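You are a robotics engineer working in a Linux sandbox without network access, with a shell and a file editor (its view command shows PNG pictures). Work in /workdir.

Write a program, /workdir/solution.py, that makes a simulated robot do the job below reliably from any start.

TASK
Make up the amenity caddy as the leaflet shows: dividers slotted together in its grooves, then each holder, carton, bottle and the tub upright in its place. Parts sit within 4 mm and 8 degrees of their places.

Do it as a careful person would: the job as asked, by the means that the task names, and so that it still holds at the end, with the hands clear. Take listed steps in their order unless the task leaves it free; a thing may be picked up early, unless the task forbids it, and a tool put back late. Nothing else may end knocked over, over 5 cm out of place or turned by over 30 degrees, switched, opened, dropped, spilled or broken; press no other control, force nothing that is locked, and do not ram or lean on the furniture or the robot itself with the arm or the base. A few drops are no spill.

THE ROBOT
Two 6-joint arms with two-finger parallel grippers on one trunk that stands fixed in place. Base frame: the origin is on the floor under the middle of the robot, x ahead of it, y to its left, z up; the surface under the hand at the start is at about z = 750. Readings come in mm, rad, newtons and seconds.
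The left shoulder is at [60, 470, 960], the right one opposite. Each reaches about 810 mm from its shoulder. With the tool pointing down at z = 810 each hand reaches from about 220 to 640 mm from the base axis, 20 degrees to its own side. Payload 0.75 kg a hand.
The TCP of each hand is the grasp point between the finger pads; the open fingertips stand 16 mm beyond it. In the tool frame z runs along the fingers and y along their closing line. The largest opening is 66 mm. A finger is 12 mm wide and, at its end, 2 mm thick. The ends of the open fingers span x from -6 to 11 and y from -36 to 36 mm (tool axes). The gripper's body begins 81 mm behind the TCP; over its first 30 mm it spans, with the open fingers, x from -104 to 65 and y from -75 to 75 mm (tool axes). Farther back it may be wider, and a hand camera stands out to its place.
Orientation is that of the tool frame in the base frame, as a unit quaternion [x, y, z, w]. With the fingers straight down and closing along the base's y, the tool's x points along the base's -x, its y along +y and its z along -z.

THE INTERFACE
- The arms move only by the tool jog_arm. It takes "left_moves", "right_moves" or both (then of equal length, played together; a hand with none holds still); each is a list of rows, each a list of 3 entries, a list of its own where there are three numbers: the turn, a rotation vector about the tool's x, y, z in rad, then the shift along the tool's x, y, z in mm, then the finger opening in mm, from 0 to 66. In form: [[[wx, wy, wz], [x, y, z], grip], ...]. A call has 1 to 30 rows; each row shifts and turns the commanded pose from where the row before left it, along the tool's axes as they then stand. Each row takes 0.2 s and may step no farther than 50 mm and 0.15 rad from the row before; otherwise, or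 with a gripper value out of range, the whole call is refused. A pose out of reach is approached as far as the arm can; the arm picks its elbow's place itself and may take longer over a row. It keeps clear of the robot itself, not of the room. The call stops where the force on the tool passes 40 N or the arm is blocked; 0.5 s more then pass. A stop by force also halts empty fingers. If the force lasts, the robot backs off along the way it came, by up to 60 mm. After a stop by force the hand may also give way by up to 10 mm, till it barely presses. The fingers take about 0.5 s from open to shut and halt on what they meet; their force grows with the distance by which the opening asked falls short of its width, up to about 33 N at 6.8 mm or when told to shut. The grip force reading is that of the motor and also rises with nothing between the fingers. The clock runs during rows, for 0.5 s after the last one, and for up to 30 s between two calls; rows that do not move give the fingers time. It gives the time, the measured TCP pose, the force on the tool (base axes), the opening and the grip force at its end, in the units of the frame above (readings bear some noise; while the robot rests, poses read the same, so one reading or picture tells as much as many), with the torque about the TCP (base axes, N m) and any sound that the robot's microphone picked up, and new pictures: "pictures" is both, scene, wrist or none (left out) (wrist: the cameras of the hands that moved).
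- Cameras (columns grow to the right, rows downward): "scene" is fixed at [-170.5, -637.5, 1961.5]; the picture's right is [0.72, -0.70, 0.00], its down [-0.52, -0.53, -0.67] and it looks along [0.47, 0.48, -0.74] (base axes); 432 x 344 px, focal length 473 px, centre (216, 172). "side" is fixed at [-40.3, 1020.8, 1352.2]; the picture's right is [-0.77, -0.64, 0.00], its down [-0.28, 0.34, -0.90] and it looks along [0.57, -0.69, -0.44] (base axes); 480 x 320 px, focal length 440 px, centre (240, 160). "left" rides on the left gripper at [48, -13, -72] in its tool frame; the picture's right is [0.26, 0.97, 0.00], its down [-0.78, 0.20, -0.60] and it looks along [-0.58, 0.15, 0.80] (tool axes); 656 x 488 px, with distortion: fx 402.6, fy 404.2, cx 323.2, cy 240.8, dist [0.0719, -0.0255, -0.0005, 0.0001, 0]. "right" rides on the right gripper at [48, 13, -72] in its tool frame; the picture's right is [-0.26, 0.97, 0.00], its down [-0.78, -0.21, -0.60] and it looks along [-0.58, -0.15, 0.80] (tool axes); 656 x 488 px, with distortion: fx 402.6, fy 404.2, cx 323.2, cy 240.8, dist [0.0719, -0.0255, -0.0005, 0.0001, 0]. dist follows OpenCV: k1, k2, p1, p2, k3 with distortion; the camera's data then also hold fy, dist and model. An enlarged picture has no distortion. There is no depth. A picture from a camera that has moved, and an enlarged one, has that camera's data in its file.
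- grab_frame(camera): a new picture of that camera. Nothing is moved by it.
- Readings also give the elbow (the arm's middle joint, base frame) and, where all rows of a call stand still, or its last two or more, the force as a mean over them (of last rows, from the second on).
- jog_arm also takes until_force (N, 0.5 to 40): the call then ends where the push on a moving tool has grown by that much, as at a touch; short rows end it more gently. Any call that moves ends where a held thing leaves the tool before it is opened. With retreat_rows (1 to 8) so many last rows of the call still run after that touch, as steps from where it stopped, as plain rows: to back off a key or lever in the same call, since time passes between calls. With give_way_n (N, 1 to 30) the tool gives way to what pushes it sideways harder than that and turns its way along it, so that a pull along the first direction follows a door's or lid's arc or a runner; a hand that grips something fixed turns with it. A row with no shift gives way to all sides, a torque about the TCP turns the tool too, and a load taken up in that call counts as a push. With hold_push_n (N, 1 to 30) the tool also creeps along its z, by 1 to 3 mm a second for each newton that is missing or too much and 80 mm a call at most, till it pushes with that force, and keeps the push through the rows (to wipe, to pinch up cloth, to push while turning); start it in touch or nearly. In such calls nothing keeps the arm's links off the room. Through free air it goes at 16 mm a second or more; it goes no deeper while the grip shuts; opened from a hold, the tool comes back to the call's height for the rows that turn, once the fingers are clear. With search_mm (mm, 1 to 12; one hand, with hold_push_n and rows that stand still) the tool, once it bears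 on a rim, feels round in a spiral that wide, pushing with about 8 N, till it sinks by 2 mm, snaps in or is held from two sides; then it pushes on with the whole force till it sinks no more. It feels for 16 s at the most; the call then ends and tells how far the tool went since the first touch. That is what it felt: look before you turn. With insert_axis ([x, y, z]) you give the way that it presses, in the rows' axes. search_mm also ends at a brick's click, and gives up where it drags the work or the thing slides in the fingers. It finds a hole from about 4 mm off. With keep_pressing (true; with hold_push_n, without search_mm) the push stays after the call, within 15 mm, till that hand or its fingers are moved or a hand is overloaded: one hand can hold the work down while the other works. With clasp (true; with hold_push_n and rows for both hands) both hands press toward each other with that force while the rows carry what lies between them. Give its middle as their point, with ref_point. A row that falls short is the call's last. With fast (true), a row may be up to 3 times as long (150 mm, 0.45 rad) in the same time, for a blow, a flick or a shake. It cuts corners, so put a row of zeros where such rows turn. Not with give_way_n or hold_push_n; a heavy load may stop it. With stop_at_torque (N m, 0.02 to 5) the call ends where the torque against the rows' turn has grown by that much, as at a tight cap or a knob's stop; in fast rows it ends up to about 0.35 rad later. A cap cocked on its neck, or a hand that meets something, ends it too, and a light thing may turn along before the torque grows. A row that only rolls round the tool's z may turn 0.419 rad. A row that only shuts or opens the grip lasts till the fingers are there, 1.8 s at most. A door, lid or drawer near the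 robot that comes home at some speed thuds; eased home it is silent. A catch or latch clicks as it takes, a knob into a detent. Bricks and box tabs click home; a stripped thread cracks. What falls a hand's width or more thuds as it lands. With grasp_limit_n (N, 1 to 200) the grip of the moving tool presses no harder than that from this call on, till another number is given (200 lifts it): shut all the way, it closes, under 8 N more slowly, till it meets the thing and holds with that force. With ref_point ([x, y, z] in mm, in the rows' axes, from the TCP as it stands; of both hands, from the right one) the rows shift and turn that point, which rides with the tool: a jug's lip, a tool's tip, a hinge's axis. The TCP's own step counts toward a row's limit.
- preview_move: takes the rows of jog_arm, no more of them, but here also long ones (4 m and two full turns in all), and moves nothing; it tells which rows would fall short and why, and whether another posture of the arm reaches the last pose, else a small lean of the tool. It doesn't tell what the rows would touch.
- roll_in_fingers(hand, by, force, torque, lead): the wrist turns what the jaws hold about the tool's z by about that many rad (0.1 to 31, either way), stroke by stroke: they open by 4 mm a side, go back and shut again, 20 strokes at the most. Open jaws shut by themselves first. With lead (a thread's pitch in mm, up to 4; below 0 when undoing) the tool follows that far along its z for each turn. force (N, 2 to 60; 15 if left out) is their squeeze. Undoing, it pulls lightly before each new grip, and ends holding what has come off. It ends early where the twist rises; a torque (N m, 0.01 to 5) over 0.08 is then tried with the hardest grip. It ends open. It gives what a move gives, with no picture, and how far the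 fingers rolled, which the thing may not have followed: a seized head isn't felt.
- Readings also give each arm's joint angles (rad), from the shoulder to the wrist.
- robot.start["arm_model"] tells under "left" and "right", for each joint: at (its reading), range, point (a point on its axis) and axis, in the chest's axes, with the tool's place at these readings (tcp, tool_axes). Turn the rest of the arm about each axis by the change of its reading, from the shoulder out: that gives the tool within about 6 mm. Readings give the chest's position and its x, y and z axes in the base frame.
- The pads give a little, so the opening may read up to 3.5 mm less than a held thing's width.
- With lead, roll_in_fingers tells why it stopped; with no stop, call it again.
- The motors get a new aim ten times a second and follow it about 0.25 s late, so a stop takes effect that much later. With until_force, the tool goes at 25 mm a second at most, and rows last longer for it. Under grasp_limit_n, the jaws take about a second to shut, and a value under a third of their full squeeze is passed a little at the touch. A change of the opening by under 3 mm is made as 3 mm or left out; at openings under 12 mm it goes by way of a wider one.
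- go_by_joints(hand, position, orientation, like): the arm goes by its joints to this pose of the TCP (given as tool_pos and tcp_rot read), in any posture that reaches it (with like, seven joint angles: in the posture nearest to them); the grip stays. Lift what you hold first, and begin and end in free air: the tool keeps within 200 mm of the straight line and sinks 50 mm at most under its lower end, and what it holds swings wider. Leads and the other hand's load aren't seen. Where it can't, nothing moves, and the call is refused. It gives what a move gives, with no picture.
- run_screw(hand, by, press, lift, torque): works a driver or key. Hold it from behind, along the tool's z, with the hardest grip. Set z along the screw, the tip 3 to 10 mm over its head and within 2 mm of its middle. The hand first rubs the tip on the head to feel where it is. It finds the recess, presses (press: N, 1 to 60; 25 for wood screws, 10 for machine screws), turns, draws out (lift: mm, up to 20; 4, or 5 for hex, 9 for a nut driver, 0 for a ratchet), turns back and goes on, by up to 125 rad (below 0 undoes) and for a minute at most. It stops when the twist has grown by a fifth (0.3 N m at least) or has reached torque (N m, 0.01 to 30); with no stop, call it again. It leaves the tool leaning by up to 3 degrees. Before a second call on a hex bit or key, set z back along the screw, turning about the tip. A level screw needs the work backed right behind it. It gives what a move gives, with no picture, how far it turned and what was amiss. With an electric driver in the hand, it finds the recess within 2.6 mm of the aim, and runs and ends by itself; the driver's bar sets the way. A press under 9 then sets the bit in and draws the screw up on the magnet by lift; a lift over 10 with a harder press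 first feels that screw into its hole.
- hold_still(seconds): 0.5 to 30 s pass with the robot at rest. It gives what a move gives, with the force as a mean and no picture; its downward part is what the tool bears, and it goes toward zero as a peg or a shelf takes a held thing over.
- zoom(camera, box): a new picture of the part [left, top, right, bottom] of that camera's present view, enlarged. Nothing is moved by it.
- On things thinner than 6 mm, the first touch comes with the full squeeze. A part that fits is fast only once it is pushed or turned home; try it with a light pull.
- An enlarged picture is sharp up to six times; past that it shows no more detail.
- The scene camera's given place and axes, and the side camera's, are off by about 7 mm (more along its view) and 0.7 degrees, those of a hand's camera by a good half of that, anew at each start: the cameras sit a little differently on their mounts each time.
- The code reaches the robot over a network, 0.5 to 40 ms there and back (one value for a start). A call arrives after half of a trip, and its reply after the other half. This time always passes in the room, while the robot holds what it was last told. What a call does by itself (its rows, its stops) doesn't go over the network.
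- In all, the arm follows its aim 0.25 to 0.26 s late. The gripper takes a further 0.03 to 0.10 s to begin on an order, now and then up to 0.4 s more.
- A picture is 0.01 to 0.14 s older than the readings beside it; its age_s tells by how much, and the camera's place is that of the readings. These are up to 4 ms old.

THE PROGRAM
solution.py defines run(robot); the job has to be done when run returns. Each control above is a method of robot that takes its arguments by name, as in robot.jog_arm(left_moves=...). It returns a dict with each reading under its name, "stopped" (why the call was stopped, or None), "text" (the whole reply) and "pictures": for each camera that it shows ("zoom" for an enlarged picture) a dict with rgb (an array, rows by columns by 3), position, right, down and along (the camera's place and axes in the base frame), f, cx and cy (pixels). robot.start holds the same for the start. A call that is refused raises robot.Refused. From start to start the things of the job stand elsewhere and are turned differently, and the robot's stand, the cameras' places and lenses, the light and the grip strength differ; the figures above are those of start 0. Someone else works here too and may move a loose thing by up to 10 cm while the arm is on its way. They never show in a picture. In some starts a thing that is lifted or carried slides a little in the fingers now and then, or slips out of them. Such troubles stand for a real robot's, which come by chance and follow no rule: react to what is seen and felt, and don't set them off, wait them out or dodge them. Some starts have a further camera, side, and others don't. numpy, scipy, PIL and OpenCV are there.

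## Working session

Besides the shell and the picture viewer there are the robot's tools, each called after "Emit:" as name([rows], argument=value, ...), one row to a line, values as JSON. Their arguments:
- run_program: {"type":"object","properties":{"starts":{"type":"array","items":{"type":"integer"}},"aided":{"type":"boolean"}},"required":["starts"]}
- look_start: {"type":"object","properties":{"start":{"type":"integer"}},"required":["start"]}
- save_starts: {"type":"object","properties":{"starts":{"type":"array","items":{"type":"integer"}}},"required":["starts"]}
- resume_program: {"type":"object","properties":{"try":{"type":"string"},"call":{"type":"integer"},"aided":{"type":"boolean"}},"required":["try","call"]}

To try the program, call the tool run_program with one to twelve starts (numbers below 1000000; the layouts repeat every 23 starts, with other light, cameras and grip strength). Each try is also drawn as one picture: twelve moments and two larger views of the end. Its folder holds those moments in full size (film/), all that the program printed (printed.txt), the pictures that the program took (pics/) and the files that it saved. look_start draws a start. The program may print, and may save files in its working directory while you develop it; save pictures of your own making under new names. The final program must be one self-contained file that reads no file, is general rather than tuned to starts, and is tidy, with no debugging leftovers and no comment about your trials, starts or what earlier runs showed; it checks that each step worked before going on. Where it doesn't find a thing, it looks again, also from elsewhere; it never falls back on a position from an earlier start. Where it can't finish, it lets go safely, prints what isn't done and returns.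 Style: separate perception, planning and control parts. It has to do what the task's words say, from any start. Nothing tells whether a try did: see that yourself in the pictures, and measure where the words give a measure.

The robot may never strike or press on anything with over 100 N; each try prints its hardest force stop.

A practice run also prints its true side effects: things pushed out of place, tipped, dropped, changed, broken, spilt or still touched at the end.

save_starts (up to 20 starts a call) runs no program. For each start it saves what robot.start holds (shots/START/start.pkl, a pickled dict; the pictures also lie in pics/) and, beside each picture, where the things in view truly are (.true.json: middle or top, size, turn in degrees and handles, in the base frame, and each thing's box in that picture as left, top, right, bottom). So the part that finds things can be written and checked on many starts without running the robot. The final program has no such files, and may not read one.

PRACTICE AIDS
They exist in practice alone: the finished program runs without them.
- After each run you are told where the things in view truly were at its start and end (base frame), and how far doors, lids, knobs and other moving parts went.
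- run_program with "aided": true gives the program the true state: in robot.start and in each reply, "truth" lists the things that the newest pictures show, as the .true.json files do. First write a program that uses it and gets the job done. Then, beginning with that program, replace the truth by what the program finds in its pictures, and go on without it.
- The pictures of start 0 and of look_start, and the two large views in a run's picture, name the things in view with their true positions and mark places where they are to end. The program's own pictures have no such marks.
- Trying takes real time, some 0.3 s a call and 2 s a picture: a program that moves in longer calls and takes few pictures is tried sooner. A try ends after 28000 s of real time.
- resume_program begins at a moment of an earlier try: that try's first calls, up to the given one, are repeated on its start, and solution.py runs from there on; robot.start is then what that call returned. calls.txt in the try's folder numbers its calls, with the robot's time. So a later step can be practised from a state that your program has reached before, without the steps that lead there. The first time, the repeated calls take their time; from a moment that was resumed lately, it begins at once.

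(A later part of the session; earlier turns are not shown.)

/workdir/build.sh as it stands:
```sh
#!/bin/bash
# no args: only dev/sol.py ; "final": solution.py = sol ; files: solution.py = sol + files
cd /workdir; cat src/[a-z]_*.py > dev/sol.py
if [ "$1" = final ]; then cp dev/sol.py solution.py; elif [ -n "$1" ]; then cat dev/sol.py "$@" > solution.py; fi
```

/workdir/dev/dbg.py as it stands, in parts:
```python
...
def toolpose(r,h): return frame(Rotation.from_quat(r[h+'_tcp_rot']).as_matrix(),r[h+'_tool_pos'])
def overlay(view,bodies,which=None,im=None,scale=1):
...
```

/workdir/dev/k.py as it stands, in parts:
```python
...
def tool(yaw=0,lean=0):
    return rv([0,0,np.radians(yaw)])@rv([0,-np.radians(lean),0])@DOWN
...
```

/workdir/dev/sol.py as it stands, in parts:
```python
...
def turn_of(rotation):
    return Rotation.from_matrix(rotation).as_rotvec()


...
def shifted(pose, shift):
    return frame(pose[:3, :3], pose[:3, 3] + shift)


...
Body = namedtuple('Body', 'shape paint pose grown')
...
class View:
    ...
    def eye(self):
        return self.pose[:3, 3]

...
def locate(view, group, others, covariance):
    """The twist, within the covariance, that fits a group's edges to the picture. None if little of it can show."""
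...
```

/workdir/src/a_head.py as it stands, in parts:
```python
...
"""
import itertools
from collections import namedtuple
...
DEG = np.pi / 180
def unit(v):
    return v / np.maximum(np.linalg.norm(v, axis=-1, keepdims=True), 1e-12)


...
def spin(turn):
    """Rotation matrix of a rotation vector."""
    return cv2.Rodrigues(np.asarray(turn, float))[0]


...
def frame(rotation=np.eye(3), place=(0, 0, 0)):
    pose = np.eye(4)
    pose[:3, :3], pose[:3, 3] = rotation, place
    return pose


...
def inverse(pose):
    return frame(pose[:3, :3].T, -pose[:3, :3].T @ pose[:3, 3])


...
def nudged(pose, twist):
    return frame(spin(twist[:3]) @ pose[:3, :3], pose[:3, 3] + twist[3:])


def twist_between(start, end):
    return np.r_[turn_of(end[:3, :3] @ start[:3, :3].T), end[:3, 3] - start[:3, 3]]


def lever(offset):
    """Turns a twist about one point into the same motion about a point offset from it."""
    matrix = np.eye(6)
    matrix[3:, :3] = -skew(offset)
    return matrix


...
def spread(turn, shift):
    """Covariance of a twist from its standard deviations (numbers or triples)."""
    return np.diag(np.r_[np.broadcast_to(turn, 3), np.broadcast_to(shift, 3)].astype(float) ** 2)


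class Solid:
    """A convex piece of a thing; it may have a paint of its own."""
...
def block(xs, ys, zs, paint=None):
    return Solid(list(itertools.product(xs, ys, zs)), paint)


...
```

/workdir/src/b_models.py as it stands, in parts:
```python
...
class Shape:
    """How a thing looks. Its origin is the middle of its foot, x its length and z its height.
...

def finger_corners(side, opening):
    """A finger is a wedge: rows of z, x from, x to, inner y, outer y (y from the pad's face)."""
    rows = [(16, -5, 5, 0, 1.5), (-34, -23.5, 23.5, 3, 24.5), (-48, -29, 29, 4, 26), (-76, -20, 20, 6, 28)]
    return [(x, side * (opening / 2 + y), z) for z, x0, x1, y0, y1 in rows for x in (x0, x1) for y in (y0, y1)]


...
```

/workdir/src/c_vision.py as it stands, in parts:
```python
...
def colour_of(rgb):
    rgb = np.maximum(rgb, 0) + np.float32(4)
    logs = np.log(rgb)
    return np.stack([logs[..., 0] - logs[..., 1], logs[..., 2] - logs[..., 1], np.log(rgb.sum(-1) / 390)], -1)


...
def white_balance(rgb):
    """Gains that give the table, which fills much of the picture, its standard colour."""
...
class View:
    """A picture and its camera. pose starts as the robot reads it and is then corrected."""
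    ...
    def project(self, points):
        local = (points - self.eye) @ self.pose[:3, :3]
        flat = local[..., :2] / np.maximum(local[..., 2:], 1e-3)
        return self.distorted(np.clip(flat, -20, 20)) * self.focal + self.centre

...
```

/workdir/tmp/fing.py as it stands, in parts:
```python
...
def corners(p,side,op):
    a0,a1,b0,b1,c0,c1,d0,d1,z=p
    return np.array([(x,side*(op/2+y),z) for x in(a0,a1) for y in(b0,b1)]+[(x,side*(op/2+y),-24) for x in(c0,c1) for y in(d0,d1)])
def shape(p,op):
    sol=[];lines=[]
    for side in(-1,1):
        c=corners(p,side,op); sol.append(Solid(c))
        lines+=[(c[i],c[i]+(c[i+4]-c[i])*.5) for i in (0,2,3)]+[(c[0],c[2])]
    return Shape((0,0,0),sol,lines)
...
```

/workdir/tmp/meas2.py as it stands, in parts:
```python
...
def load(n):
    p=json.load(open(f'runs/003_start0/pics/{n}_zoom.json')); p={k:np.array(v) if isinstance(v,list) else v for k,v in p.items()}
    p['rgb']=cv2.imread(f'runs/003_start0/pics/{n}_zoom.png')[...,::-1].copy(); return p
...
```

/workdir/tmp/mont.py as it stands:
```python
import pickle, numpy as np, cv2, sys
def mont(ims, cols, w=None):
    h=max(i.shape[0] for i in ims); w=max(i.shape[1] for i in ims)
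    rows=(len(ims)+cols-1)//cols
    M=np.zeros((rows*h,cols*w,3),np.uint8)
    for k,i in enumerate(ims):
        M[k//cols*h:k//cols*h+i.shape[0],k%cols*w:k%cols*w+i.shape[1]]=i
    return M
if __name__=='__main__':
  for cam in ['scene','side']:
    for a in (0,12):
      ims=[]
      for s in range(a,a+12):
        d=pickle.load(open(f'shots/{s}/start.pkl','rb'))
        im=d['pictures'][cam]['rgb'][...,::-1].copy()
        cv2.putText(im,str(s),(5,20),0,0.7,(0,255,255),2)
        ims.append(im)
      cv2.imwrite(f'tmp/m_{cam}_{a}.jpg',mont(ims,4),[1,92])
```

View /workdir/tmp/a.jpg

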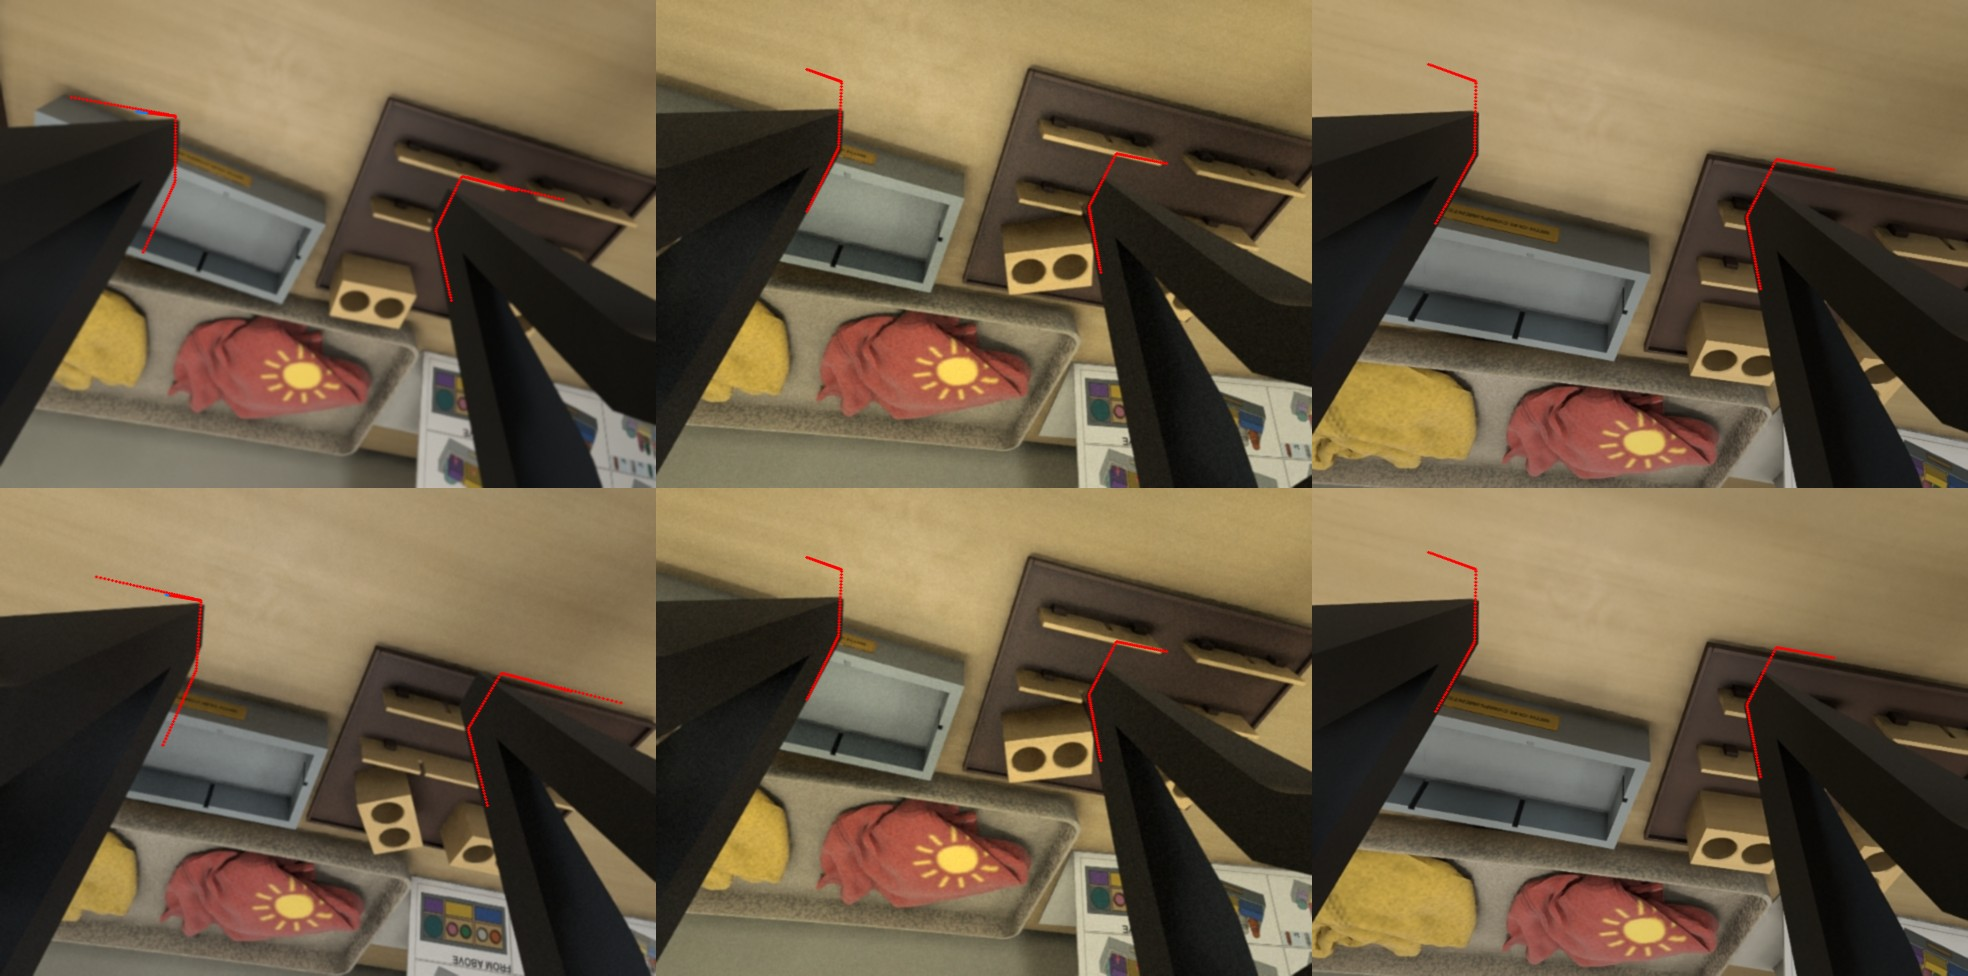

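```bash
cd /workdir; cat > tmp/fing2.py <<'E'
import sys; sys.path.insert(0,'dev')
from dbg import *
from scipy.optimize import least_squares
# direct 2-D measurement of the three silhouette lines of each finger (pictures mirrored to the left camera)
out=[];cols=[]
G={0:dict(u=(180,135),l=(180,173),du=178.,dl=117.),1:dict(u=(455,203),l=(436,233),du=24.,dl=83.)}
for s in range(40):
  r=pickle.load(open(f'shots/{s}/start.pkl','rb'))
  for h in('left','right'):
    v=View(r['pictures'][h],white_balance(r['pictures'][h]['rgb'])); v.pose=inverse(toolpose(r,h))@v.pose
    c=colour_of(v.rgb); Lm=c[...,2]; cols+= [c[250,20],c[400,640]]
    if h=='right': Lm=Lm[:,::-1].copy()
    Lm=np.clip(Lm,-1.9,-.9); res=[]
    def line(p,ang,lo,hi,sg,n=30):
        d=np.stack([np.cos(ang),np.sin(ang)],-1); nn=d[...,::-1]*(1,-1)*sg
        pts=p[...,None,:]+d[...,None,:]*np.linspace(lo,hi,n)[:,None]
        f=lambda q: cv2.remap(Lm,q[...,0].astype('f').reshape(-1,n),q[...,1].astype('f').reshape(-1,n),1).reshape(q.shape[:-1])
        return (f(pts+nn[...,None,:]*1.5)-f(pts-nn[...,None,:]*1.5)).mean(-1)
    for k,g in G.items():
        sg=1 if k==0 else -1; u,l=np.array(g['u'],float),np.array(g['l'],float); at=np.arctan2(*(l-u)[::-1])
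        sh=np.stack(np.meshgrid(np.arange(-50,51,1.5),np.arange(-50,51,1.5)),-1).reshape(-1,2); A=np.ones(len(sh))
        sc=line(u+sh,A*at,3,32,sg)+np.max([line(u+sh,A*(g['du']+d)*DEG,3,45,-sg) for d in(-8,-4,0,4,8)],0)+np.max([line(l+sh,A*(g['dl']+d)*DEG,3,45,sg) for d in(-8,-4,0,4,8)],0)
        d0=sh[sc.argmax()]; Ls=[]
        for p,a,lo,hi,s2 in((u,g['du']*DEG,4,90,-sg),(u,at,4,30,sg),(l,g['dl']*DEG,6,90,sg)):
            o,da=[x.ravel() for x in np.meshgrid(np.arange(-6,6,.2),np.arange(-12,12,.3)*DEG)]
            P=p+d0+o[:,None]*np.array([-np.sin(a),np.cos(a)]); q=line(P,a+da,lo,hi,s2); i=q.argmax(); Ls.append((P[i],np.array([np.cos(a+da[i]),np.sin(a+da[i])]),q[i]))
        def X2(a,b): t=np.linalg.solve(np.c_[a[1],-b[1]],b[0]-a[0]); return a[0]+a[1]*t[0]
        U,Lw=X2(Ls[0],Ls[1]),X2(Ls[2],Ls[1]); px=np.array([U,Lw,U+80*Ls[0][1],Lw+80*Ls[2][1]])
        if h=='right': px[:,0]=655-px[:,0]
        res.append((px,min(x[2] for x in Ls)))
    out.append((v,h,r[h+'_opening'],res))
print(np.percentile(cols,[5,50,95],axis=0))
ok=[o for o in out if min(x[1] for x in o[3])>.12]; print(len(ok))
def resid(p,o,t):
    v,h,op,res=o; x0,x1,y,sx0,sx1,sy0,sy1,yo=p; R=[]; c0=v.pose; v.pose=nudged(c0,t)
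    for k,(px,q) in enumerate(res):
        side=(-1 if k==0 else 1)*(1 if h=='left' else -1); m=op/2+y
        pr=v.project(np.array([(x1,side*m,16),(x0,side*m,16),(x1+sx1*20,side*(m+sy1*20),-4),(x0+sx0*20,side*(m+sy0*20),-4)]))
        R+=list((pr[:2]-px[:2]).ravel())
        for i in(0,1): a,b=unit(px[i+2]-px[i]),pr[i+2]-px[i]; R.append(a[0]*b[1]-a[1]*b[0])
    v.pose=c0; R=np.array(R); return np.r_[R/np.sqrt(np.sqrt(1+(R/1.5)**2)),t[:3]/(.3*DEG),t[3:]/3]
p0=np.array([-5,5,0,-.37,.37,0,.4,0]); n=len(ok)
from scipy.sparse import lil_matrix
Sp=lil_matrix((18*n+8,8+6*n)); Sp[:,:8]=1
for i in range(n): Sp[18*i:18*i+18,8+6*i:14+6*i]=1
F=lambda z: np.concatenate([resid(z[:8],o,z[8+6*i:14+6*i]) for i,o in enumerate(ok)]+[(z[:8]-p0)*.3])
z=least_squares(F,np.r_[p0,np.zeros(6*n)],jac_sparsity=Sp,x_scale='jac',max_nfev=60).x
t=z[8:].reshape(-1,6)*np.r_[[57]*3,[1]*3]; print(z[:8].round(3),t.mean(0),t.std(0),np.abs(t).max(0)); R=F(z)[:-8].reshape(n,18); print(R.mean(0),R.std(0),sep='\n')
E
time python tmp/fing2.py
```

```text
[[-0.57 -0.31 -1.97]
 [ 0.01 -0.07 -1.38]
 [ 0.14  0.07 -0.06]]
52
[-2.48  7.62  1.03 -0.28  0.43  0.05 -0.31  0.  ] [ 0.02 -0.   -0.05 -0.08  0.37 -0.72] [0.19 0.16 0.25 3.44 2.68 4.04] [ 0.63  0.41  0.85  7.22  7.92 11.92]
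[ 0.11 -0.3  -0.03 -0.38 -0.74  0.16  0.08 -0.11  0.01  0.03  0.19  0.03  0.06 -0.01 -0.17 -0.03  0.12 -0.24]
[0.58 1.34 0.89 1.32 2.45 0.57 1.01 1.48 0.51 1.35 2.91 0.71 0.64 0.55 0.85 1.15 0.89 1.35]
real	0m26.602s
user	0m23.922s
sys	0m2.274s
```

```bash
cd /workdir; sed -i 's/a,b=unit(px\[i+2\]-px\[i\]),pr\[i+2\]-px\[i\];/a,b=unit(px[i+2]-px[i]),60*unit(pr[i+2]-pr[i]);/' tmp/fing2.py; sed -i 's/pr=v.project(np.array(\[(x1,side\*m,16)/pr=v.project(np.array([(x1,side*(m+yo),16)/' tmp/fing2.py; python tmp/fing2.py | tail -3
```

```text
[-2.06  7.91  0.66 -0.34 -0.6   0.09  2.42  0.14] [ 0.02  0.   -0.08 -0.09  0.35  0.24] [0.12 0.07 0.2  3.6  2.65 3.96] [ 0.4   0.15  0.56  7.77  7.49 11.04]
[ 0.03  0.12 -0.02  0.02 -0.83  0.06  0.15 -0.07  0.05 -0.02  0.36  0.12  0.07  0.01 -0.26 -0.03  0.12  0.08]
[0.49 1.5  0.69 1.29 2.14 0.7  0.76 1.45 0.74 1.03 2.83 0.45 0.4  0.25 0.68 1.2  0.88 1.32]
```

```bash
cd /workdir; cat >> tmp/fing2.py <<'E'
for h in('left','right'):
  for k in(0,1):
    a=np.array([o[3][k][0] for o in ok if o[1]==h]); 
    if h=='right': a[...,0]=655-a[...,0]
    an=lambda d: np.degrees(np.arctan2(d[:,1],d[:,0]))%360
    f=np.c_[a[:,0],a[:,1]-a[:,0],an(a[:,2]-a[:,0]),an(a[:,3]-a[:,1])]; print(h,k,len(a),np.median(f,0),f.std(0))
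E
python tmp/fing2.py | tail -4; python - <<'E'
import cv2,sys,numpy as np
sys.path.insert(0,'/workdir/tmp')
from mont import mont
f=[f'/workdir/runs/007_start0/pics/{n}_zoom.png' for n in('003','010','013')]
cv2.imwrite('/workdir/tmp/a.jpg',mont([(255*(cv2.imread(x)/255.)**.5).astype('u1') for x in f],3))
E
```

```text
left 0 30 [179.2  121.22  -0.41  41.15 174.85 118.8 ] [14.46 12.36  1.31  3.64  3.6   1.38]
left 1 30 [454.45 191.32 -17.02  31.35  35.55  78.5 ] [13.19  9.53  2.75  5.65  9.46  1.21]
right 0 22 [192.94 120.14  -0.78  40.51 167.05 118.65] [12.65 12.63  1.41  4.13  4.45  1.39]
right 1 22 [474.93 188.83 -17.57  32.74  31.65  77.9 ] [11.75 10.18  1.66  2.25  3.4   1.07]
```

View /workdir/tmp/a.jpg

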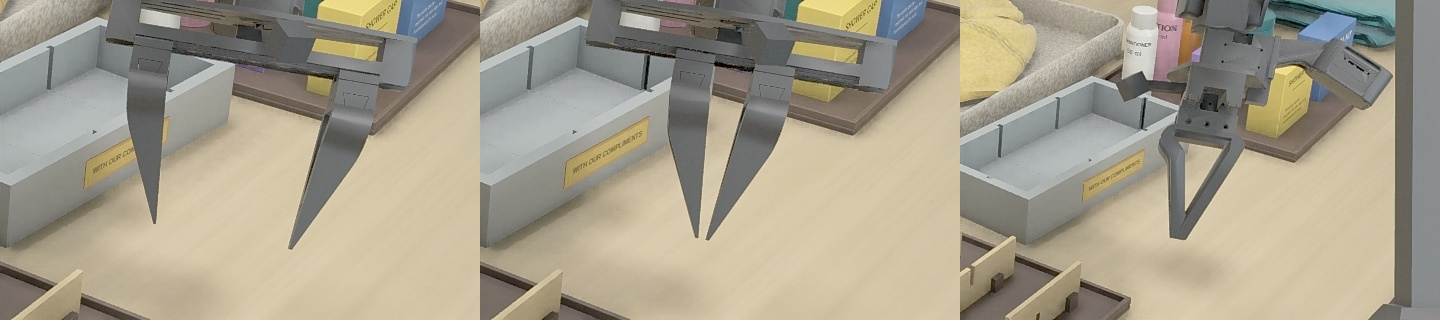

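```bash
cd /workdir; sed -i 's/du=178\./du=170./; s/du=24\./du=35./; s/dl=83\./dl=78./; s/np.arange(-12,12,.3)/np.arange(-18,18,.3)/; s/for d in(-8,-4,0,4,8)\],0)+np/for d in(-12,-8,-4,0,4,8,12)],0)+np/; s/u=(180,135),l=(180,173)/u=(184,121),l=(183.5,161)/; s/u=(455,203),l=(436,233)/u=(462,190),l=(445,222)/' tmp/fing2.py; python tmp/fing2.py | tail -8
```

```text
64
[-2.67  7.41  0.81 -0.35  0.19  0.1   0.13  0.1 ] [ 0.05  0.   -0.01 -0.06  0.48  0.27] [0.19 0.14 0.21 3.18 2.59 4.35] [ 0.61  0.36  0.68  7.3   8.11 15.62]
[ 0.02  0.23  0.07 -0.07 -1.87  0.07 -0.   -0.03 -0.02 -0.14 -0.57  0.15  0.18  0.01 -0.05 -0.02  0.16  0.09]
[0.49 0.93 1.23 1.92 2.54 0.88 0.61 1.71 0.5  2.09 2.2  0.41 0.62 0.47 0.7  1.06 0.86 1.45]
left 0 35 [179.4  120.64  -0.73  41.19 172.7  118.8 ] [15.04 14.56  6.56 13.49  7.59  2.98]
left 1 35 [455.51 190.41 -17.56  32.65  38.6   78.6 ] [13.36 10.73  2.09  3.33  6.04  1.16]
right 0 29 [193.5  122.18  -1.88  39.68 157.7  118.2 ] [12.24  9.47  2.04  2.93  4.35  1.18]
right 1 29 [466.38 192.04 -17.37  32.26  35.6   78.6 ] [11.17  9.92  1.59  7.38  5.57  0.96]
```

```bash
cd /workdir; sed -i 's/np.clip(Lm,-1.9,-.9)/np.clip(Lm,-1.35,-.4)/; s/du=170\./du=178./; s/du=35\./du=29./' tmp/fing2.py; python tmp/fing2.py | tail -8
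```

```text
76
[-1.96  8.25  0.13 -0.34  0.21  0.09  0.42  0.13] [-0.01  0.    0.03 -0.07  0.32  0.37] [0.14 0.1  0.21 3.42 2.8  5.07] [ 0.52  0.29  0.69  7.9   8.46 16.71]
[ 0.12  0.29 -0.07 -0.05 -0.16 -0.01  0.05  0.02  0.01  0.07 -0.13  0.19 -0.03  0.02  0.09 -0.02  0.11  0.12]
[0.44 0.6  0.64 1.05 0.95 0.57 0.62 1.62 0.55 1.56 2.5  0.73 0.48 0.33 0.71 1.14 0.93 1.69]
left 0 38 [182.88 118.36  -0.32  41.5  176.2  118.8 ] [16.22 12.89  1.43  3.18  2.69  1.59]
left 1 38 [455.3  188.6  -17.6   33.22  28.55  78.3 ] [15.27 14.01  2.56  4.2   9.81  1.87]
right 0 38 [195.05 121.68  -1.96  42.24 175.3  118.05] [12.61 11.52  1.32  3.51  4.36  1.23]
right 1 38 [469.29 191.22 -17.85  32.61  28.4   78.45] [11.41  9.5   1.4   2.1   1.71  0.94]
```

```bash
cd /workdir; python - <<'E'
b=open('src/b_models.py').read()
b=b[:b.index('def finger_corners')]+'''HANDS = ('left', 'right')
SHOULDERS = {'left': np.array([60.0, 470.0, 960.0]), 'right': np.array([60.0, -470.0, 960.0])}
UPPER_ARM, FOREARM, HAND_LENGTH, ELBOW_KINK = 305.94, 300.0, 199.7, 0.1974
WIDEST = 66.0
FINGERTIP = np.array([3.1, 0.0, 16.0])
CAMERA_PLACES = {'left': np.array([48.0, -13.0, -72.0]), 'right': np.array([48.0, 13.0, -72.0])}


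def other_hand(hand):
    return HANDS[hand == 'left']


def finger_corners(side, opening, sections):
    """Sections of a finger are rows of z, x from, x to, inner y and outer y, with y from the pad's face."""
    return np.array([(x, side * (opening / 2 + y), z) for z, x0, x1, y0, y1 in sections
                     for x in (x0, x1) for y in (y0, y1)])


def fingertips_shape(opening):
    """The outline of the fingers' ends as the hand's own camera sees it, in the tool frame."""
    fingers = [finger_corners(side, opening, [(16, -2, 8.25, 0.1, 0.3), (-4, -8.8, 12.45, 1.9, 8.7)])
               for side in (-1, 1)]
    lines = [(corners[i], 0.2 * corners[i] + 0.8 * corners[j]) for corners in fingers
             for i, j in ((0, 4), (3, 7), (0, 2), (2, 0))]
    return Shape((0, 0, 0), [Solid(corners) for corners in fingers], lines)


@functools.lru_cache(None)
def gripper_shape(opening):
    """The gripper in its tool frame: fingers, rail, camera mounts and wrist."""
    sections = [(16, -2, 8.3, 0, 2), (-34, -21, 22, 4, 24.5), (-48, -28, 26, 4, 26), (-76, -20, 20, 6, 28)]
    solids = [Solid(finger_corners(side, opening, sections)) for side in (-1, 1)]
    solids += [block((-28, 28), (-76, 76), (-112, -76)), block((28, 66), (-24, 24), (-102, -78)),
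               block((-106, -28), (-26, 26), (-150, -84)), block((-36, 36), (-36, 36), (-225, -112))]
    return Shape((170, 152, 0), solids)


def arm_links(hand, joints):
    """The elbow, the wrist and the tool's pose at these joint angles."""
    waist, shoulder, elbow, forearm, wrist, roll = joints
    plane = spin(Z * waist)
    lower = plane @ spin(Y * (shoulder + elbow))
    rotation = lower @ spin(Z * forearm) @ spin(Y * wrist) @ spin(Z * roll)
    elbow_place = SHOULDERS[hand] + (plane @ spin(Y * (shoulder + ELBOW_KINK)))[:, 2] * UPPER_ARM
    wrist_place = elbow_place + lower[:, 2] * FOREARM
    return elbow_place, wrist_place, frame(rotation, wrist_place + rotation[:, 2] * HAND_LENGTH)


def tool_at(hand, joints):
    return arm_links(hand, joints)[2]


def stretch(hand, tool):
    """From the shoulder to the wrist."""
    return tool[:3, 3] - tool[:3, 2] * HAND_LENGTH - SHOULDERS[hand]


def joints_for(hand, tool):
    """Joint angles for a tool pose, elbow up; for a pose too far off, those of the stretched arm."""
    wrist = stretch(hand, tool)
    span = min(np.linalg.norm(wrist), UPPER_ARM + FOREARM - 0.5)
    waist, slope = np.arctan2(wrist[1], wrist[0]), np.arctan2(np.hypot(*wrist[:2]), wrist[2])
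    upper = slope - np.arccos(min((UPPER_ARM ** 2 + span ** 2 - FOREARM ** 2) / (2 * UPPER_ARM * span), 1))
    lower = slope + np.arccos(min((FOREARM ** 2 + span ** 2 - UPPER_ARM ** 2) / (2 * FOREARM * span), 1))
    turn = (spin(Z * waist) @ spin(Y * lower)).T @ tool[:3, :3]
    return np.array([waist, upper - ELBOW_KINK, lower - upper + ELBOW_KINK, np.arctan2(turn[1, 2], turn[0, 2]),
                     np.arccos(np.clip(turn[2, 2], -1, 1)), np.arctan2(turn[2, 1], -turn[2, 0])])


def tool_rotation(heading, lean=0.0, bank=0.0):
    """Fingers down with the camera looking along the heading, then leaning that way, then banked sideways."""
    return spin(Z * heading) @ spin(-Y * lean) @ spin(X * bank) @ np.diag([-1.0, 1.0, -1.0])
'''
open('src/b_models.py','w').write(b)
a=open('src/a_head.py').read().replace("import itertools","import functools\nimport itertools"); open('src/a_head.py','w').write(a)
E
./build.sh; cat > tmp/t5.py <<'E'
import sys; sys.path.insert(0,'dev')
from dbg import *
import sol
Q=[];ims=[]
for s in range(40):
    r=pickle.load(open(f'shots/{s}/start.pkl','rb'))
    for h in HANDS:
        v=View(r['pictures'][h],white_balance(r['pictures'][h]['rgb'])); v.pose=inverse(toolpose(r,h))@v.pose
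        b=Body(fingertips_shape(r[h+'_opening']),'black',np.eye(4),0); L=lever(-v.eye); C=L@spread(.35*DEG,4)@L.T
        m=locate(v,[b],[],C); Q.append((m.quality,m.count,v,b._replace(pose=nudged(b.pose,m.twist))))
Q.sort(key=lambda q:q[0]); print(np.array([q[0] for q in Q]),Q[0][1]); print(np.round(v.pose,4))
cv2.imwrite('tmp/a.jpg',mont([overlay(q[2],[q[3]])[40:300] for q in Q[:6]+Q[20:23]],3),[1,85])
np.set_printoptions(precision=6);print(r['pictures']['left']['right'])
for h in HANDS: T=toolpose(r,h); q=joints_for(h,T); print(q,r[h+'_joint angles'],twist_between(T,tool_at(h,q)))
E
python tmp/t5.py
```

```text
[0.46 0.51 0.54 0.57 0.58 0.58 0.59 0.6  0.63 0.67 0.69 0.69 0.7  0.7  0.7  0.71 0.71 0.72 0.72 0.72 0.73 0.73 0.74 0.74 0.74 0.75 0.76 0.76 0.76 0.77 0.77 0.77 0.77
 0.78 0.78 0.78 0.78 0.79 0.79 0.8  0.8  0.8  0.8  0.8  0.8  0.8  0.81 0.81 0.81 0.81 0.82 0.82 0.83 0.83 0.84 0.85 0.85 0.85 0.86 0.86 0.86 0.86 0.86 0.86 0.87 0.88
 0.88 0.89 0.9  0.91 0.91 0.92 0.93 0.93 0.95 0.96 0.96 0.96 0.97 0.98] 66.0
[[ -0.26  -0.78  -0.58  49.23]
 [  0.97  -0.21  -0.15  12.96]
 [ -0.    -0.6    0.8  -72.99]
 [  0.     0.     0.     1.  ]]
[-0.2567  0.9664  0.0129]
[-0.930375  0.40833   1.214914  0.002361  1.531556 -0.930483] [0.93, 0.41, 0.0, 1.213, 0.0, 1.532, 0.929] [ 0.  0.  0. -0.  0.  0.]
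[ 0.468791 -0.049936  1.807244 -0.001786  1.394129  0.465114] [0.468, -0.049, 0.0, 1.806, 0.0, 1.395, 0.464] [ 0. -0. -0.  0.  0.  0.]
```

View /workdir/tmp/a.jpg

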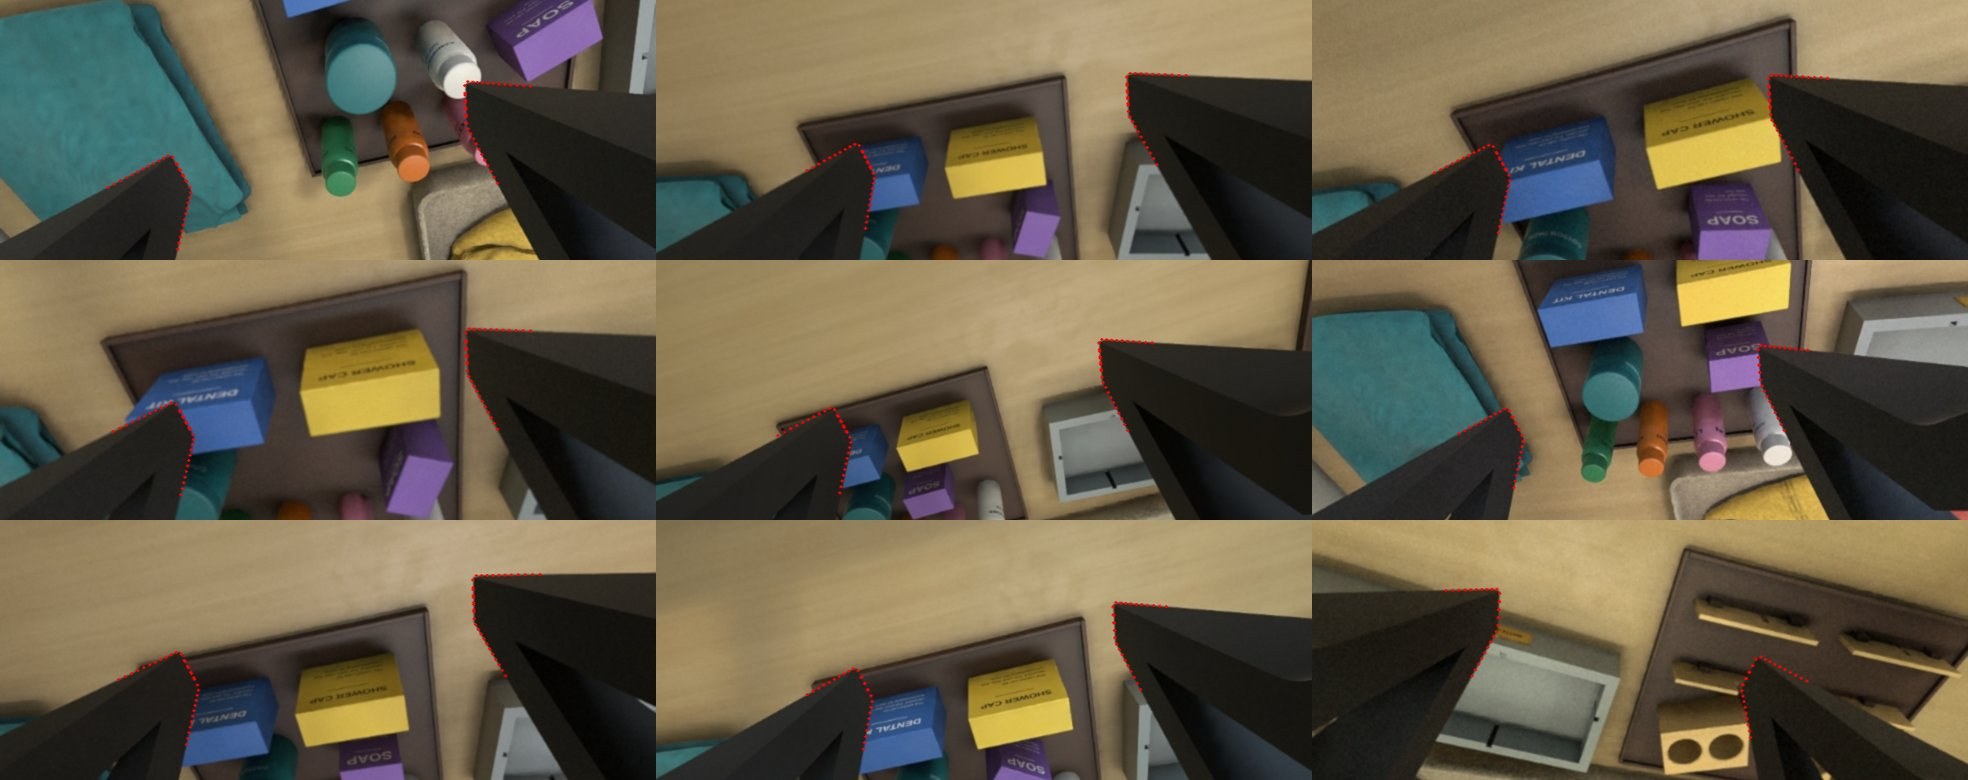

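```bash
cd /workdir
cat > src/f_control.py <<'E'


# ======================================================================================
# Control: moving soft arms to exact poses
# ======================================================================================

JOINT_PLAY = np.array([3.0, 18.0, 8.0, 3.0, 5.0, 3.0]) / 1000
ROW_LIMIT, LONGEST_SHIFT, LONGEST_TURN = 30, 48.0, 0.145


class Arm:
    """One arm as the motors see it.

    Friction holds each joint until its aim is some way ahead. The middle and the half width
    of that dead band are learnt from every free move, and aims are set ahead accordingly.
    """

    def __init__(self, hand, reply):
        self.hand = hand
        self.read(reply)
        self.aim, self.grip = self.pose, self.opening
        self.band = np.c_[np.zeros(6), JOINT_PLAY]
        self.doubt = np.array([np.diag([play, 0.3 * play]) ** 2 for play in JOINT_PLAY])
        self.way = np.zeros(6)

    def read(self, reply):
        rotation = Rotation.from_quat(reply[self.hand + '_tcp_rot']).as_matrix()
        self.pose = frame(rotation, reply[self.hand + '_tool_pos'])
        self.joints = joints_for(self.hand, self.pose)
        self.opening = float(reply[self.hand + '_opening'])

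    def rows_along(self, path):
        """Rows that lead the joints along a path of joint angles, one row or more for each."""
        rows, before = [], self.joints
        for joints in path:
            step, before = joints - before, joints
            self.way = np.where(np.abs(step) > 1e-4, np.sign(step), 0)
            rows += self.rows_to(tool_at(self.hand, joints + self.band[:, 0] + self.way * self.band[:, 1]))
        return rows

    def rows_to(self, aim):
        turn, shift = turn_of(self.aim[:3, :3].T @ aim[:3, :3]), aim[:3, 3] - self.aim[:3, 3]
        count = int(max(np.linalg.norm(turn) / LONGEST_TURN, np.linalg.norm(shift) / LONGEST_SHIFT)) + 1
        rows = [[(turn / count).tolist(), (shift @ self.aim[:3, :3] @ spin(turn * index / count) / count).tolist(),
                 self.grip] for index in range(count)]
        self.aim = aim
        return rows

    def still_rows(self, count):
        return [[[0.0] * 3, [0.0] * 3, self.grip]] * count

    def learn(self, travel):
        """After a free move of so many rad, the joints that moved rest at one end of their dead bands."""
        lag = joints_for(self.hand, self.aim) - self.joints
        for joint in np.flatnonzero(self.way):
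            drift = JOINT_PLAY[joint] * min(travel + 0.03, 0.6)
            doubt = self.doubt[joint] + np.diag([drift, 0.3 * drift]) ** 2
            end = np.array([1.0, self.way[joint]])
            gain = doubt @ end / (end @ doubt @ end + 0.0004 ** 2)
            self.band[joint] += gain * (lag[joint] - end @ self.band[joint])
            self.doubt[joint] = doubt - np.outer(gain, end @ doubt)
        self.band[:, 1] = np.clip(self.band[:, 1], 0.3 * JOINT_PLAY, 2.5 * JOINT_PLAY)
E
cat > dev/x1.py <<'E'

import pickle, time
np.set_printoptions(precision=2, suppress=True, linewidth=170)
def run(robot):
    arms={h:Arm(h,robot.start) for h in HANDS}; log=[]; rng=np.random.default_rng(1)
    def go(T,pics=False,still=1,tag=''):
        rows={};q0={}
        for h,t in T.items():
            a=arms[h]; q=joints_for(h,t); q0[h]=a.joints; tw=twist_between(a.pose,t)
            n=int(max(np.linalg.norm(tw[3:])/30,np.linalg.norm(tw[:3])/.1))+1
            n+=2*(n>1); u=np.sin(np.arange(1,n+1)/n*np.pi/2)
            rows[h]=a.rows_along(a.joints+np.outer(u,q-a.joints))
        n=max(map(len,rows.values()))+still
        for h in rows: rows[h]+=arms[h].still_rows(n-len(rows[h]))
        for i in range(0,n,30):
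            r=robot.jog_arm(**{h+'_moves':x[i:i+30] for h,x in rows.items()},**({'pictures':'wrist'} if pics and i+30>=n else {}))
        rec=dict(tag=tag,r={k:v for k,v in r.items() if k!='text'},T=T,q0=q0,aim={},band={},way={})
        for h in T:
            a=arms[h]; a.read(r); rec['band'][h]=a.band.copy(); rec['way'][h]=a.way.copy(); rec['aim'][h]=a.aim; a.learn(np.abs(a.joints-q0[h]).max())
        log.append(rec)
    cy={0:-12,3:-13,10:43,21:44}
    base={'left':frame(tool_rotation(-55*DEG,10*DEG),(400,130,900)),'right':frame(tool_rotation(55*DEG,10*DEG),(400,-110,900))}
    go(base,True,tag='far'); go(base,tag='fix'); go(base,True,tag='fix2')
    for i in range(14):
        T={h:nudged(b,np.r_[rng.normal(size=3)*.3*DEG,rng.normal(size=3)*1.5]) for h,b in base.items()}
        go(T,tag='small'); go(T,i<8,tag='fix')
    for i in range(3):
        go({h:shifted(b,Z*30) for h,b in base.items()},tag='up'); go({h:shifted(b,Z*15) for h,b in base.items()},True,tag='down');go(base,True,tag='down')
    for i in range(4):
        T={h:nudged(b,np.r_[rng.normal(size=3)*6*DEG,rng.uniform(-60,20),(1 if h=='left' else -1)*rng.uniform(0,60),rng.uniform(0,60)]) for h,b in base.items()}
        go(T,tag='far'); go(T,True,tag='fix')
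    for i in range(3):
        r=robot.hold_still(seconds=1); print(r['left_tool_pos'],r['right_tool_pos'])
    pickle.dump(dict(start=robot.start,log=log),open('x1.pkl','wb'))
    a=arms['left']; keep=a.aim
    for x,z in((260,786),(240,786),(220,786),(200,786),(180,786),(160,786),(120,786),(180,840),(120,860)):
        a.aim=keep; rows=a.rows_to(frame(tool_rotation(0),(x,100,950)))+a.rows_to(frame(tool_rotation(0),(x,100,z)))
        r=robot.preview_move(left_moves=rows); print(x,z,r['text'][:160].replace('\n',' '))
E
./build.sh dev/x1.py
```

```text
(no output)
```

Emit:
run_program(starts=[0,3,21])

```text
start 0: the program ran to its end; ended at 58 s after 60 calls; force stops 0; side effects: none; picture: runs/008_start0/film.png
truly, at the start (base frame, mm): amenity caddy middle [527.0, -12.0, 772.0], turned -96.0 degrees; long divider middle [462.0, 290.0, 772.0], turned -90.0 degrees; short divider middle [402.0, 358.0, 772.0], turned -90.0 degrees; short divider middle [402.0, 222.0, 772.0], turned -90.0 degrees; bottle holder middle [542.0, 350.0, 779.0], turned -90.0 degrees; bottle holder middle [526.0, 237.0, 779.0], turned 66.0 degrees; orange shampoo bottle middle [557.0, -324.0, 802.0], turned -89.0 degrees; white conditioner bottle middle [554.0, -208.0, 802.0], turned -89.0 degrees; green shower gel bottle middle [559.0, -382.0, 802.0], turned -89.0 degrees; pink lotion bottle middle [556.0, -266.0, 802.0], turned -89.0 degrees; blue dental kit carton middle [420.0, -353.0, 789.0], turned -89.0 degrees; yellow shower cap carton middle [417.0, -243.0, 789.0], turned -89.0 degrees; purple soap carton middle [485.0, -237.0, 786.0], turned -89.0 degrees; teal cotton pad tub middle [492.0, -323.0, 792.0], turned 68.0 degrees; toiletries tray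 middle [487.0, -296.0, 755.0], turned -89.0 degrees; fittings tray middle [480.0, 290.0, 759.0], turned -90.0 degrees
truly, at the end (base frame, mm): amenity caddy middle [527.0, -12.0, 772.0], turned -96.0 degrees; long divider middle [462.0, 290.0, 772.0], turned -90.0 degrees; short divider middle [402.0, 358.0, 772.0], turned -90.0 degrees; short divider middle [402.0, 222.0, 772.0], turned -90.0 degrees; bottle holder middle [542.0, 350.0, 779.0], turned -90.0 degrees; bottle holder middle [526.0, 237.0, 779.0], turned 66.0 degrees; orange shampoo bottle middle [557.0, -324.0, 802.0], turned -89.0 degrees; white conditioner bottle middle [554.0, -208.0, 802.0], turned -89.0 degrees; green shower gel bottle middle [559.0, -382.0, 802.0], turned -89.0 degrees; pink lotion bottle middle [556.0, -266.0, 802.0], turned -89.0 degrees; blue dental kit carton middle [420.0, -353.0, 789.0], turned -89.0 degrees; yellow shower cap carton middle [417.0, -243.0, 789.0], turned -89.0 degrees; purple soap carton middle [485.0, -237.0, 786.0], turned -89.0 degrees; teal cotton pad tub middle [492.0, -323.0, 792.0], turned 68.0 degrees; fittings tray middle [480.0, 290.0, 759.0], turned -90.0 degrees; toiletries tray middle [487.0, -296.0, 755.0], turned -89.0 degrees
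[346.2, 188.1, 932.6] [341.9, -121.8, 940.9]
[346.2, 187.9, 932.5] [341.7, -121.9, 940.9]
[346.2, 187.8, 932.5] [341.6, -122.1, 941.0]
260 786 every row is in reach
240 786 every row is in reach
220 786 every row is in reach
200 786 every row is in reach
180 786 left hand would fall short: row 10, 11 (row 10: the arm would meet the robot's body; short by 20.0 mm and 0.0 rad; no clear posture reaches the last pose from h
160 786 left hand would fall short: row 10, 11 (row 10: the arm would meet the robot's body; short by 20.0 mm and 0.0 rad; no clear posture reaches the last pose from h
120 786 left hand would fall short: row 10, 11 (row 10: the arm would meet the robot's body; short by 22.0 mm and 0.0 rad; no clear posture reaches the last pose from h
180 840 left hand would fall short: row 10 (row 10: the arm would meet the robot's body; short by 8.0 mm and 0.0 rad; no clear posture reaches the last pose from here)
120 860 every row is in reach

start 3: the program ran to its end; ended at 57 s after 60 calls; force stops 0; side effects: none; picture: runs/008_start3/film.png
truly, at the start (base frame, mm): amenity caddy middle [526.0, -13.0, 772.0], turned 90.0 degrees; long divider middle [467.0, 291.0, 772.0], turned -89.0 degrees; short divider middle [405.0, 358.0, 772.0], turned -89.0 degrees; short divider middle [408.0, 222.0, 772.0], turned -89.0 degrees; bottle holder middle [531.0, 350.0, 779.0], turned -98.0 degrees; bottle holder middle [547.0, 232.0, 779.0], turned -89.0 degrees; orange shampoo bottle middle [550.0, -324.0, 802.0], turned -90.0 degrees; white conditioner bottle middle [550.0, -208.0, 802.0], turned -90.0 degrees; green shower gel bottle middle [550.0, -382.0, 802.0], turned -90.0 degrees; pink lotion bottle middle [550.0, -266.0,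 802.0], turned -90.0 degrees; blue dental kit carton middle [412.0, -350.0, 789.0], turned -90.0 degrees; yellow shower cap carton middle [412.0, -240.0, 789.0], turned -90.0 degrees; purple soap carton middle [472.0, -227.0, 786.0], turned -138.0 degrees; teal cotton pad tub middle [480.0, -350.0, 792.0], turned -90.0 degrees; toiletries tray middle [480.0, -295.0, 755.0], turned -90.0 degrees; fittings tray middle [484.0, 291.0, 759.0], turned -89.0 degrees
truly, at the end (base frame, mm): amenity caddy middle [526.0, -13.0, 772.0], turned 90.0 degrees; long divider middle [467.0, 291.0, 772.0], turned -89.0 degrees; short divider middle [405.0, 358.0, 772.0], turned -89.0 degrees; short divider middle [408.0, 222.0, 772.0], turned -89.0 degrees; bottle holder middle [531.0, 350.0, 779.0], turned -98.0 degrees; bottle holder middle [547.0, 232.0, 779.0], turned -89.0 degrees; orange shampoo bottle middle [550.0, -324.0, 802.0], turned -90.0 degrees; white conditioner bottle middle [550.0, -208.0, 802.0], turned -90.0 degrees; green shower gel bottle middle [550.0, -382.0, 802.0], turned -90.0 degrees; pink lotion bottle middle [550.0, -266.0, 802.0], turned -90.0 degrees; blue dental kit carton middle [412.0, -350.0, 789.0], turned -90.0 degrees; yellow shower cap carton middle [412.0, -240.0, 789.0], turned -90.0 degrees; purple soap carton middle [472.0, -227.0, 786.0], turned -138.0 degrees; teal cotton pad tub middle [480.0, -350.0, 792.0], turned -90.0 degrees; fittings tray middle [484.0, 291.0, 759.0], turned -89.0 degrees; toiletries tray middle [480.0, -295.0, 755.0], turned -90.0 degrees
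[345.1, 187.9, 930.5] [343.6, -119.6, 939.6]
[345.0, 188.0, 930.3] [344.0, -119.6, 939.1]
[344.6, 188.3, 929.8] [344.4, -119.3, 939.3]
260 786 every row is in reach
240 786 every row is in reach
220 786 every row is in reach
200 786 every row is in reach
180 786 left hand would fall short: row 10, 11 (row 10: the arm would meet the robot's body; short by 20.0 mm and 0.0 rad; no clear posture reaches the last pose from h
160 786 left hand would fall short: row 10, 11 (row 10: the arm would meet the robot's body; short by 20.0 mm and 0.0 rad; no clear posture reaches the last pose from h
120 786 left hand would fall short: row 10, 11 (row 10: the arm would meet the robot's body; short by 20.0 mm and 0.0 rad; no clear posture reaches the last pose from h
180 840 left hand would fall short: row 10 (row 10: the arm would meet the robot's body; short by 8.0 mm and 0.0 rad; no clear posture reaches the last pose from here; 
120 860 every row is in reach

start 21: the program ran to its end; ended at 58 s after 60 calls; force stops 0; side effects: none; picture: runs/008_start21/film.png
truly, at the start (base frame, mm): amenity caddy middle [500.0, 44.0, 772.0], turned -100.0 degrees; long divider middle [462.0, 340.0, 772.0], turned -90.0 degrees; short divider middle [402.0, 408.0, 772.0], turned -90.0 degrees; short divider middle [402.0, 272.0, 772.0], turned -90.0 degrees; bottle holder middle [525.0, 390.0, 779.0], turned 64.0 degrees; bottle holder middle [542.0, 280.0, 779.0], turned -90.0 degrees; orange shampoo bottle middle [558.0, -289.0, 802.0], turned -88.0 degrees; white conditioner bottle middle [555.0, -173.0, 802.0], turned -88.0 degrees; green shower gel bottle middle [560.0, -347.0, 802.0], turned -88.0 degrees; pink lotion bottle middle [557.0, -231.0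, 802.0], turned -88.0 degrees; blue dental kit carton middle [421.0, -319.0, 789.0], turned -88.0 degrees; yellow shower cap carton middle [418.0, -209.0, 789.0], turned -88.0 degrees; purple soap carton middle [486.0, -202.0, 786.0], turned -88.0 degrees; teal cotton pad tub middle [494.0, -283.0, 792.0], turned 63.0 degrees; fittings tray middle [480.0, 340.0, 759.0], turned -90.0 degrees; folded teal t-shirt middle [505.0, -548.0, 781.0], turned -89.0 degrees
truly, at the end (base frame, mm): amenity caddy middle [500.0, 44.0, 772.0], turned -100.0 degrees; long divider middle [462.0, 340.0, 772.0], turned -90.0 degrees; short divider middle [402.0, 408.0, 772.0], turned -90.0 degrees; short divider middle [402.0, 272.0, 772.0], turned -90.0 degrees; bottle holder middle [525.0, 390.0, 779.0], turned 64.0 degrees; bottle holder middle [542.0, 280.0, 779.0], turned -90.0 degrees; orange shampoo bottle middle [558.0, -289.0, 802.0], turned -88.0 degrees; white conditioner bottle middle [555.0, -173.0, 802.0], turned -88.0 degrees; green shower gel bottle middle [560.0, -347.0, 802.0], turned -88.0 degrees; pink lotion bottle middle [557.0, -231.0, 802.0], turned -88.0 degrees; blue dental kit carton middle [421.0, -319.0, 789.0], turned -88.0 degrees; yellow shower cap carton middle [418.0, -209.0, 789.0], turned -88.0 degrees; purple soap carton middle [486.0, -202.0, 786.0], turned -88.0 degrees; teal cotton pad tub middle [494.0, -283.0, 792.0], turned 63.0 degrees; fittings tray middle [480.0, 340.0, 759.0], turned -90.0 degrees; toiletries tray middle [487.0, -262.0, 755.0], turned -88.0 degrees
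[346.4, 187.5, 930.9] [344.5, -119.4, 940.7]
[346.7, 187.3, 931.1] [344.8, -118.9, 940.9]
[346.9, 187.2, 931.2] [345.0, -118.6, 941.0]
260 786 every row is in reach
240 786 every row is in reach
220 786 every row is in reach
200 786 every row is in reach
180 786 left hand would fall short: row 10, 11 (row 10: the arm would meet the robot's body; short by 20.0 mm and 0.0 rad; no clear posture reaches the last pose from h
160 786 left hand would fall short: row 10, 11 (row 10: the arm would meet the robot's body; short by 22.0 mm and 0.0 rad; no clear posture reaches the last pose from h
120 786 left hand would fall short: row 10, 11 (row 10: the arm would meet the robot's body; short by 22.0 mm and 0.0 rad; no clear posture reaches the last pose from h
180 840 left hand would fall short: row 10 (row 10: the arm would meet the robot's body; short by 8.0 mm and 0.0 rad; no clear posture reaches the last pose from here)
120 860 every row is in reach
```

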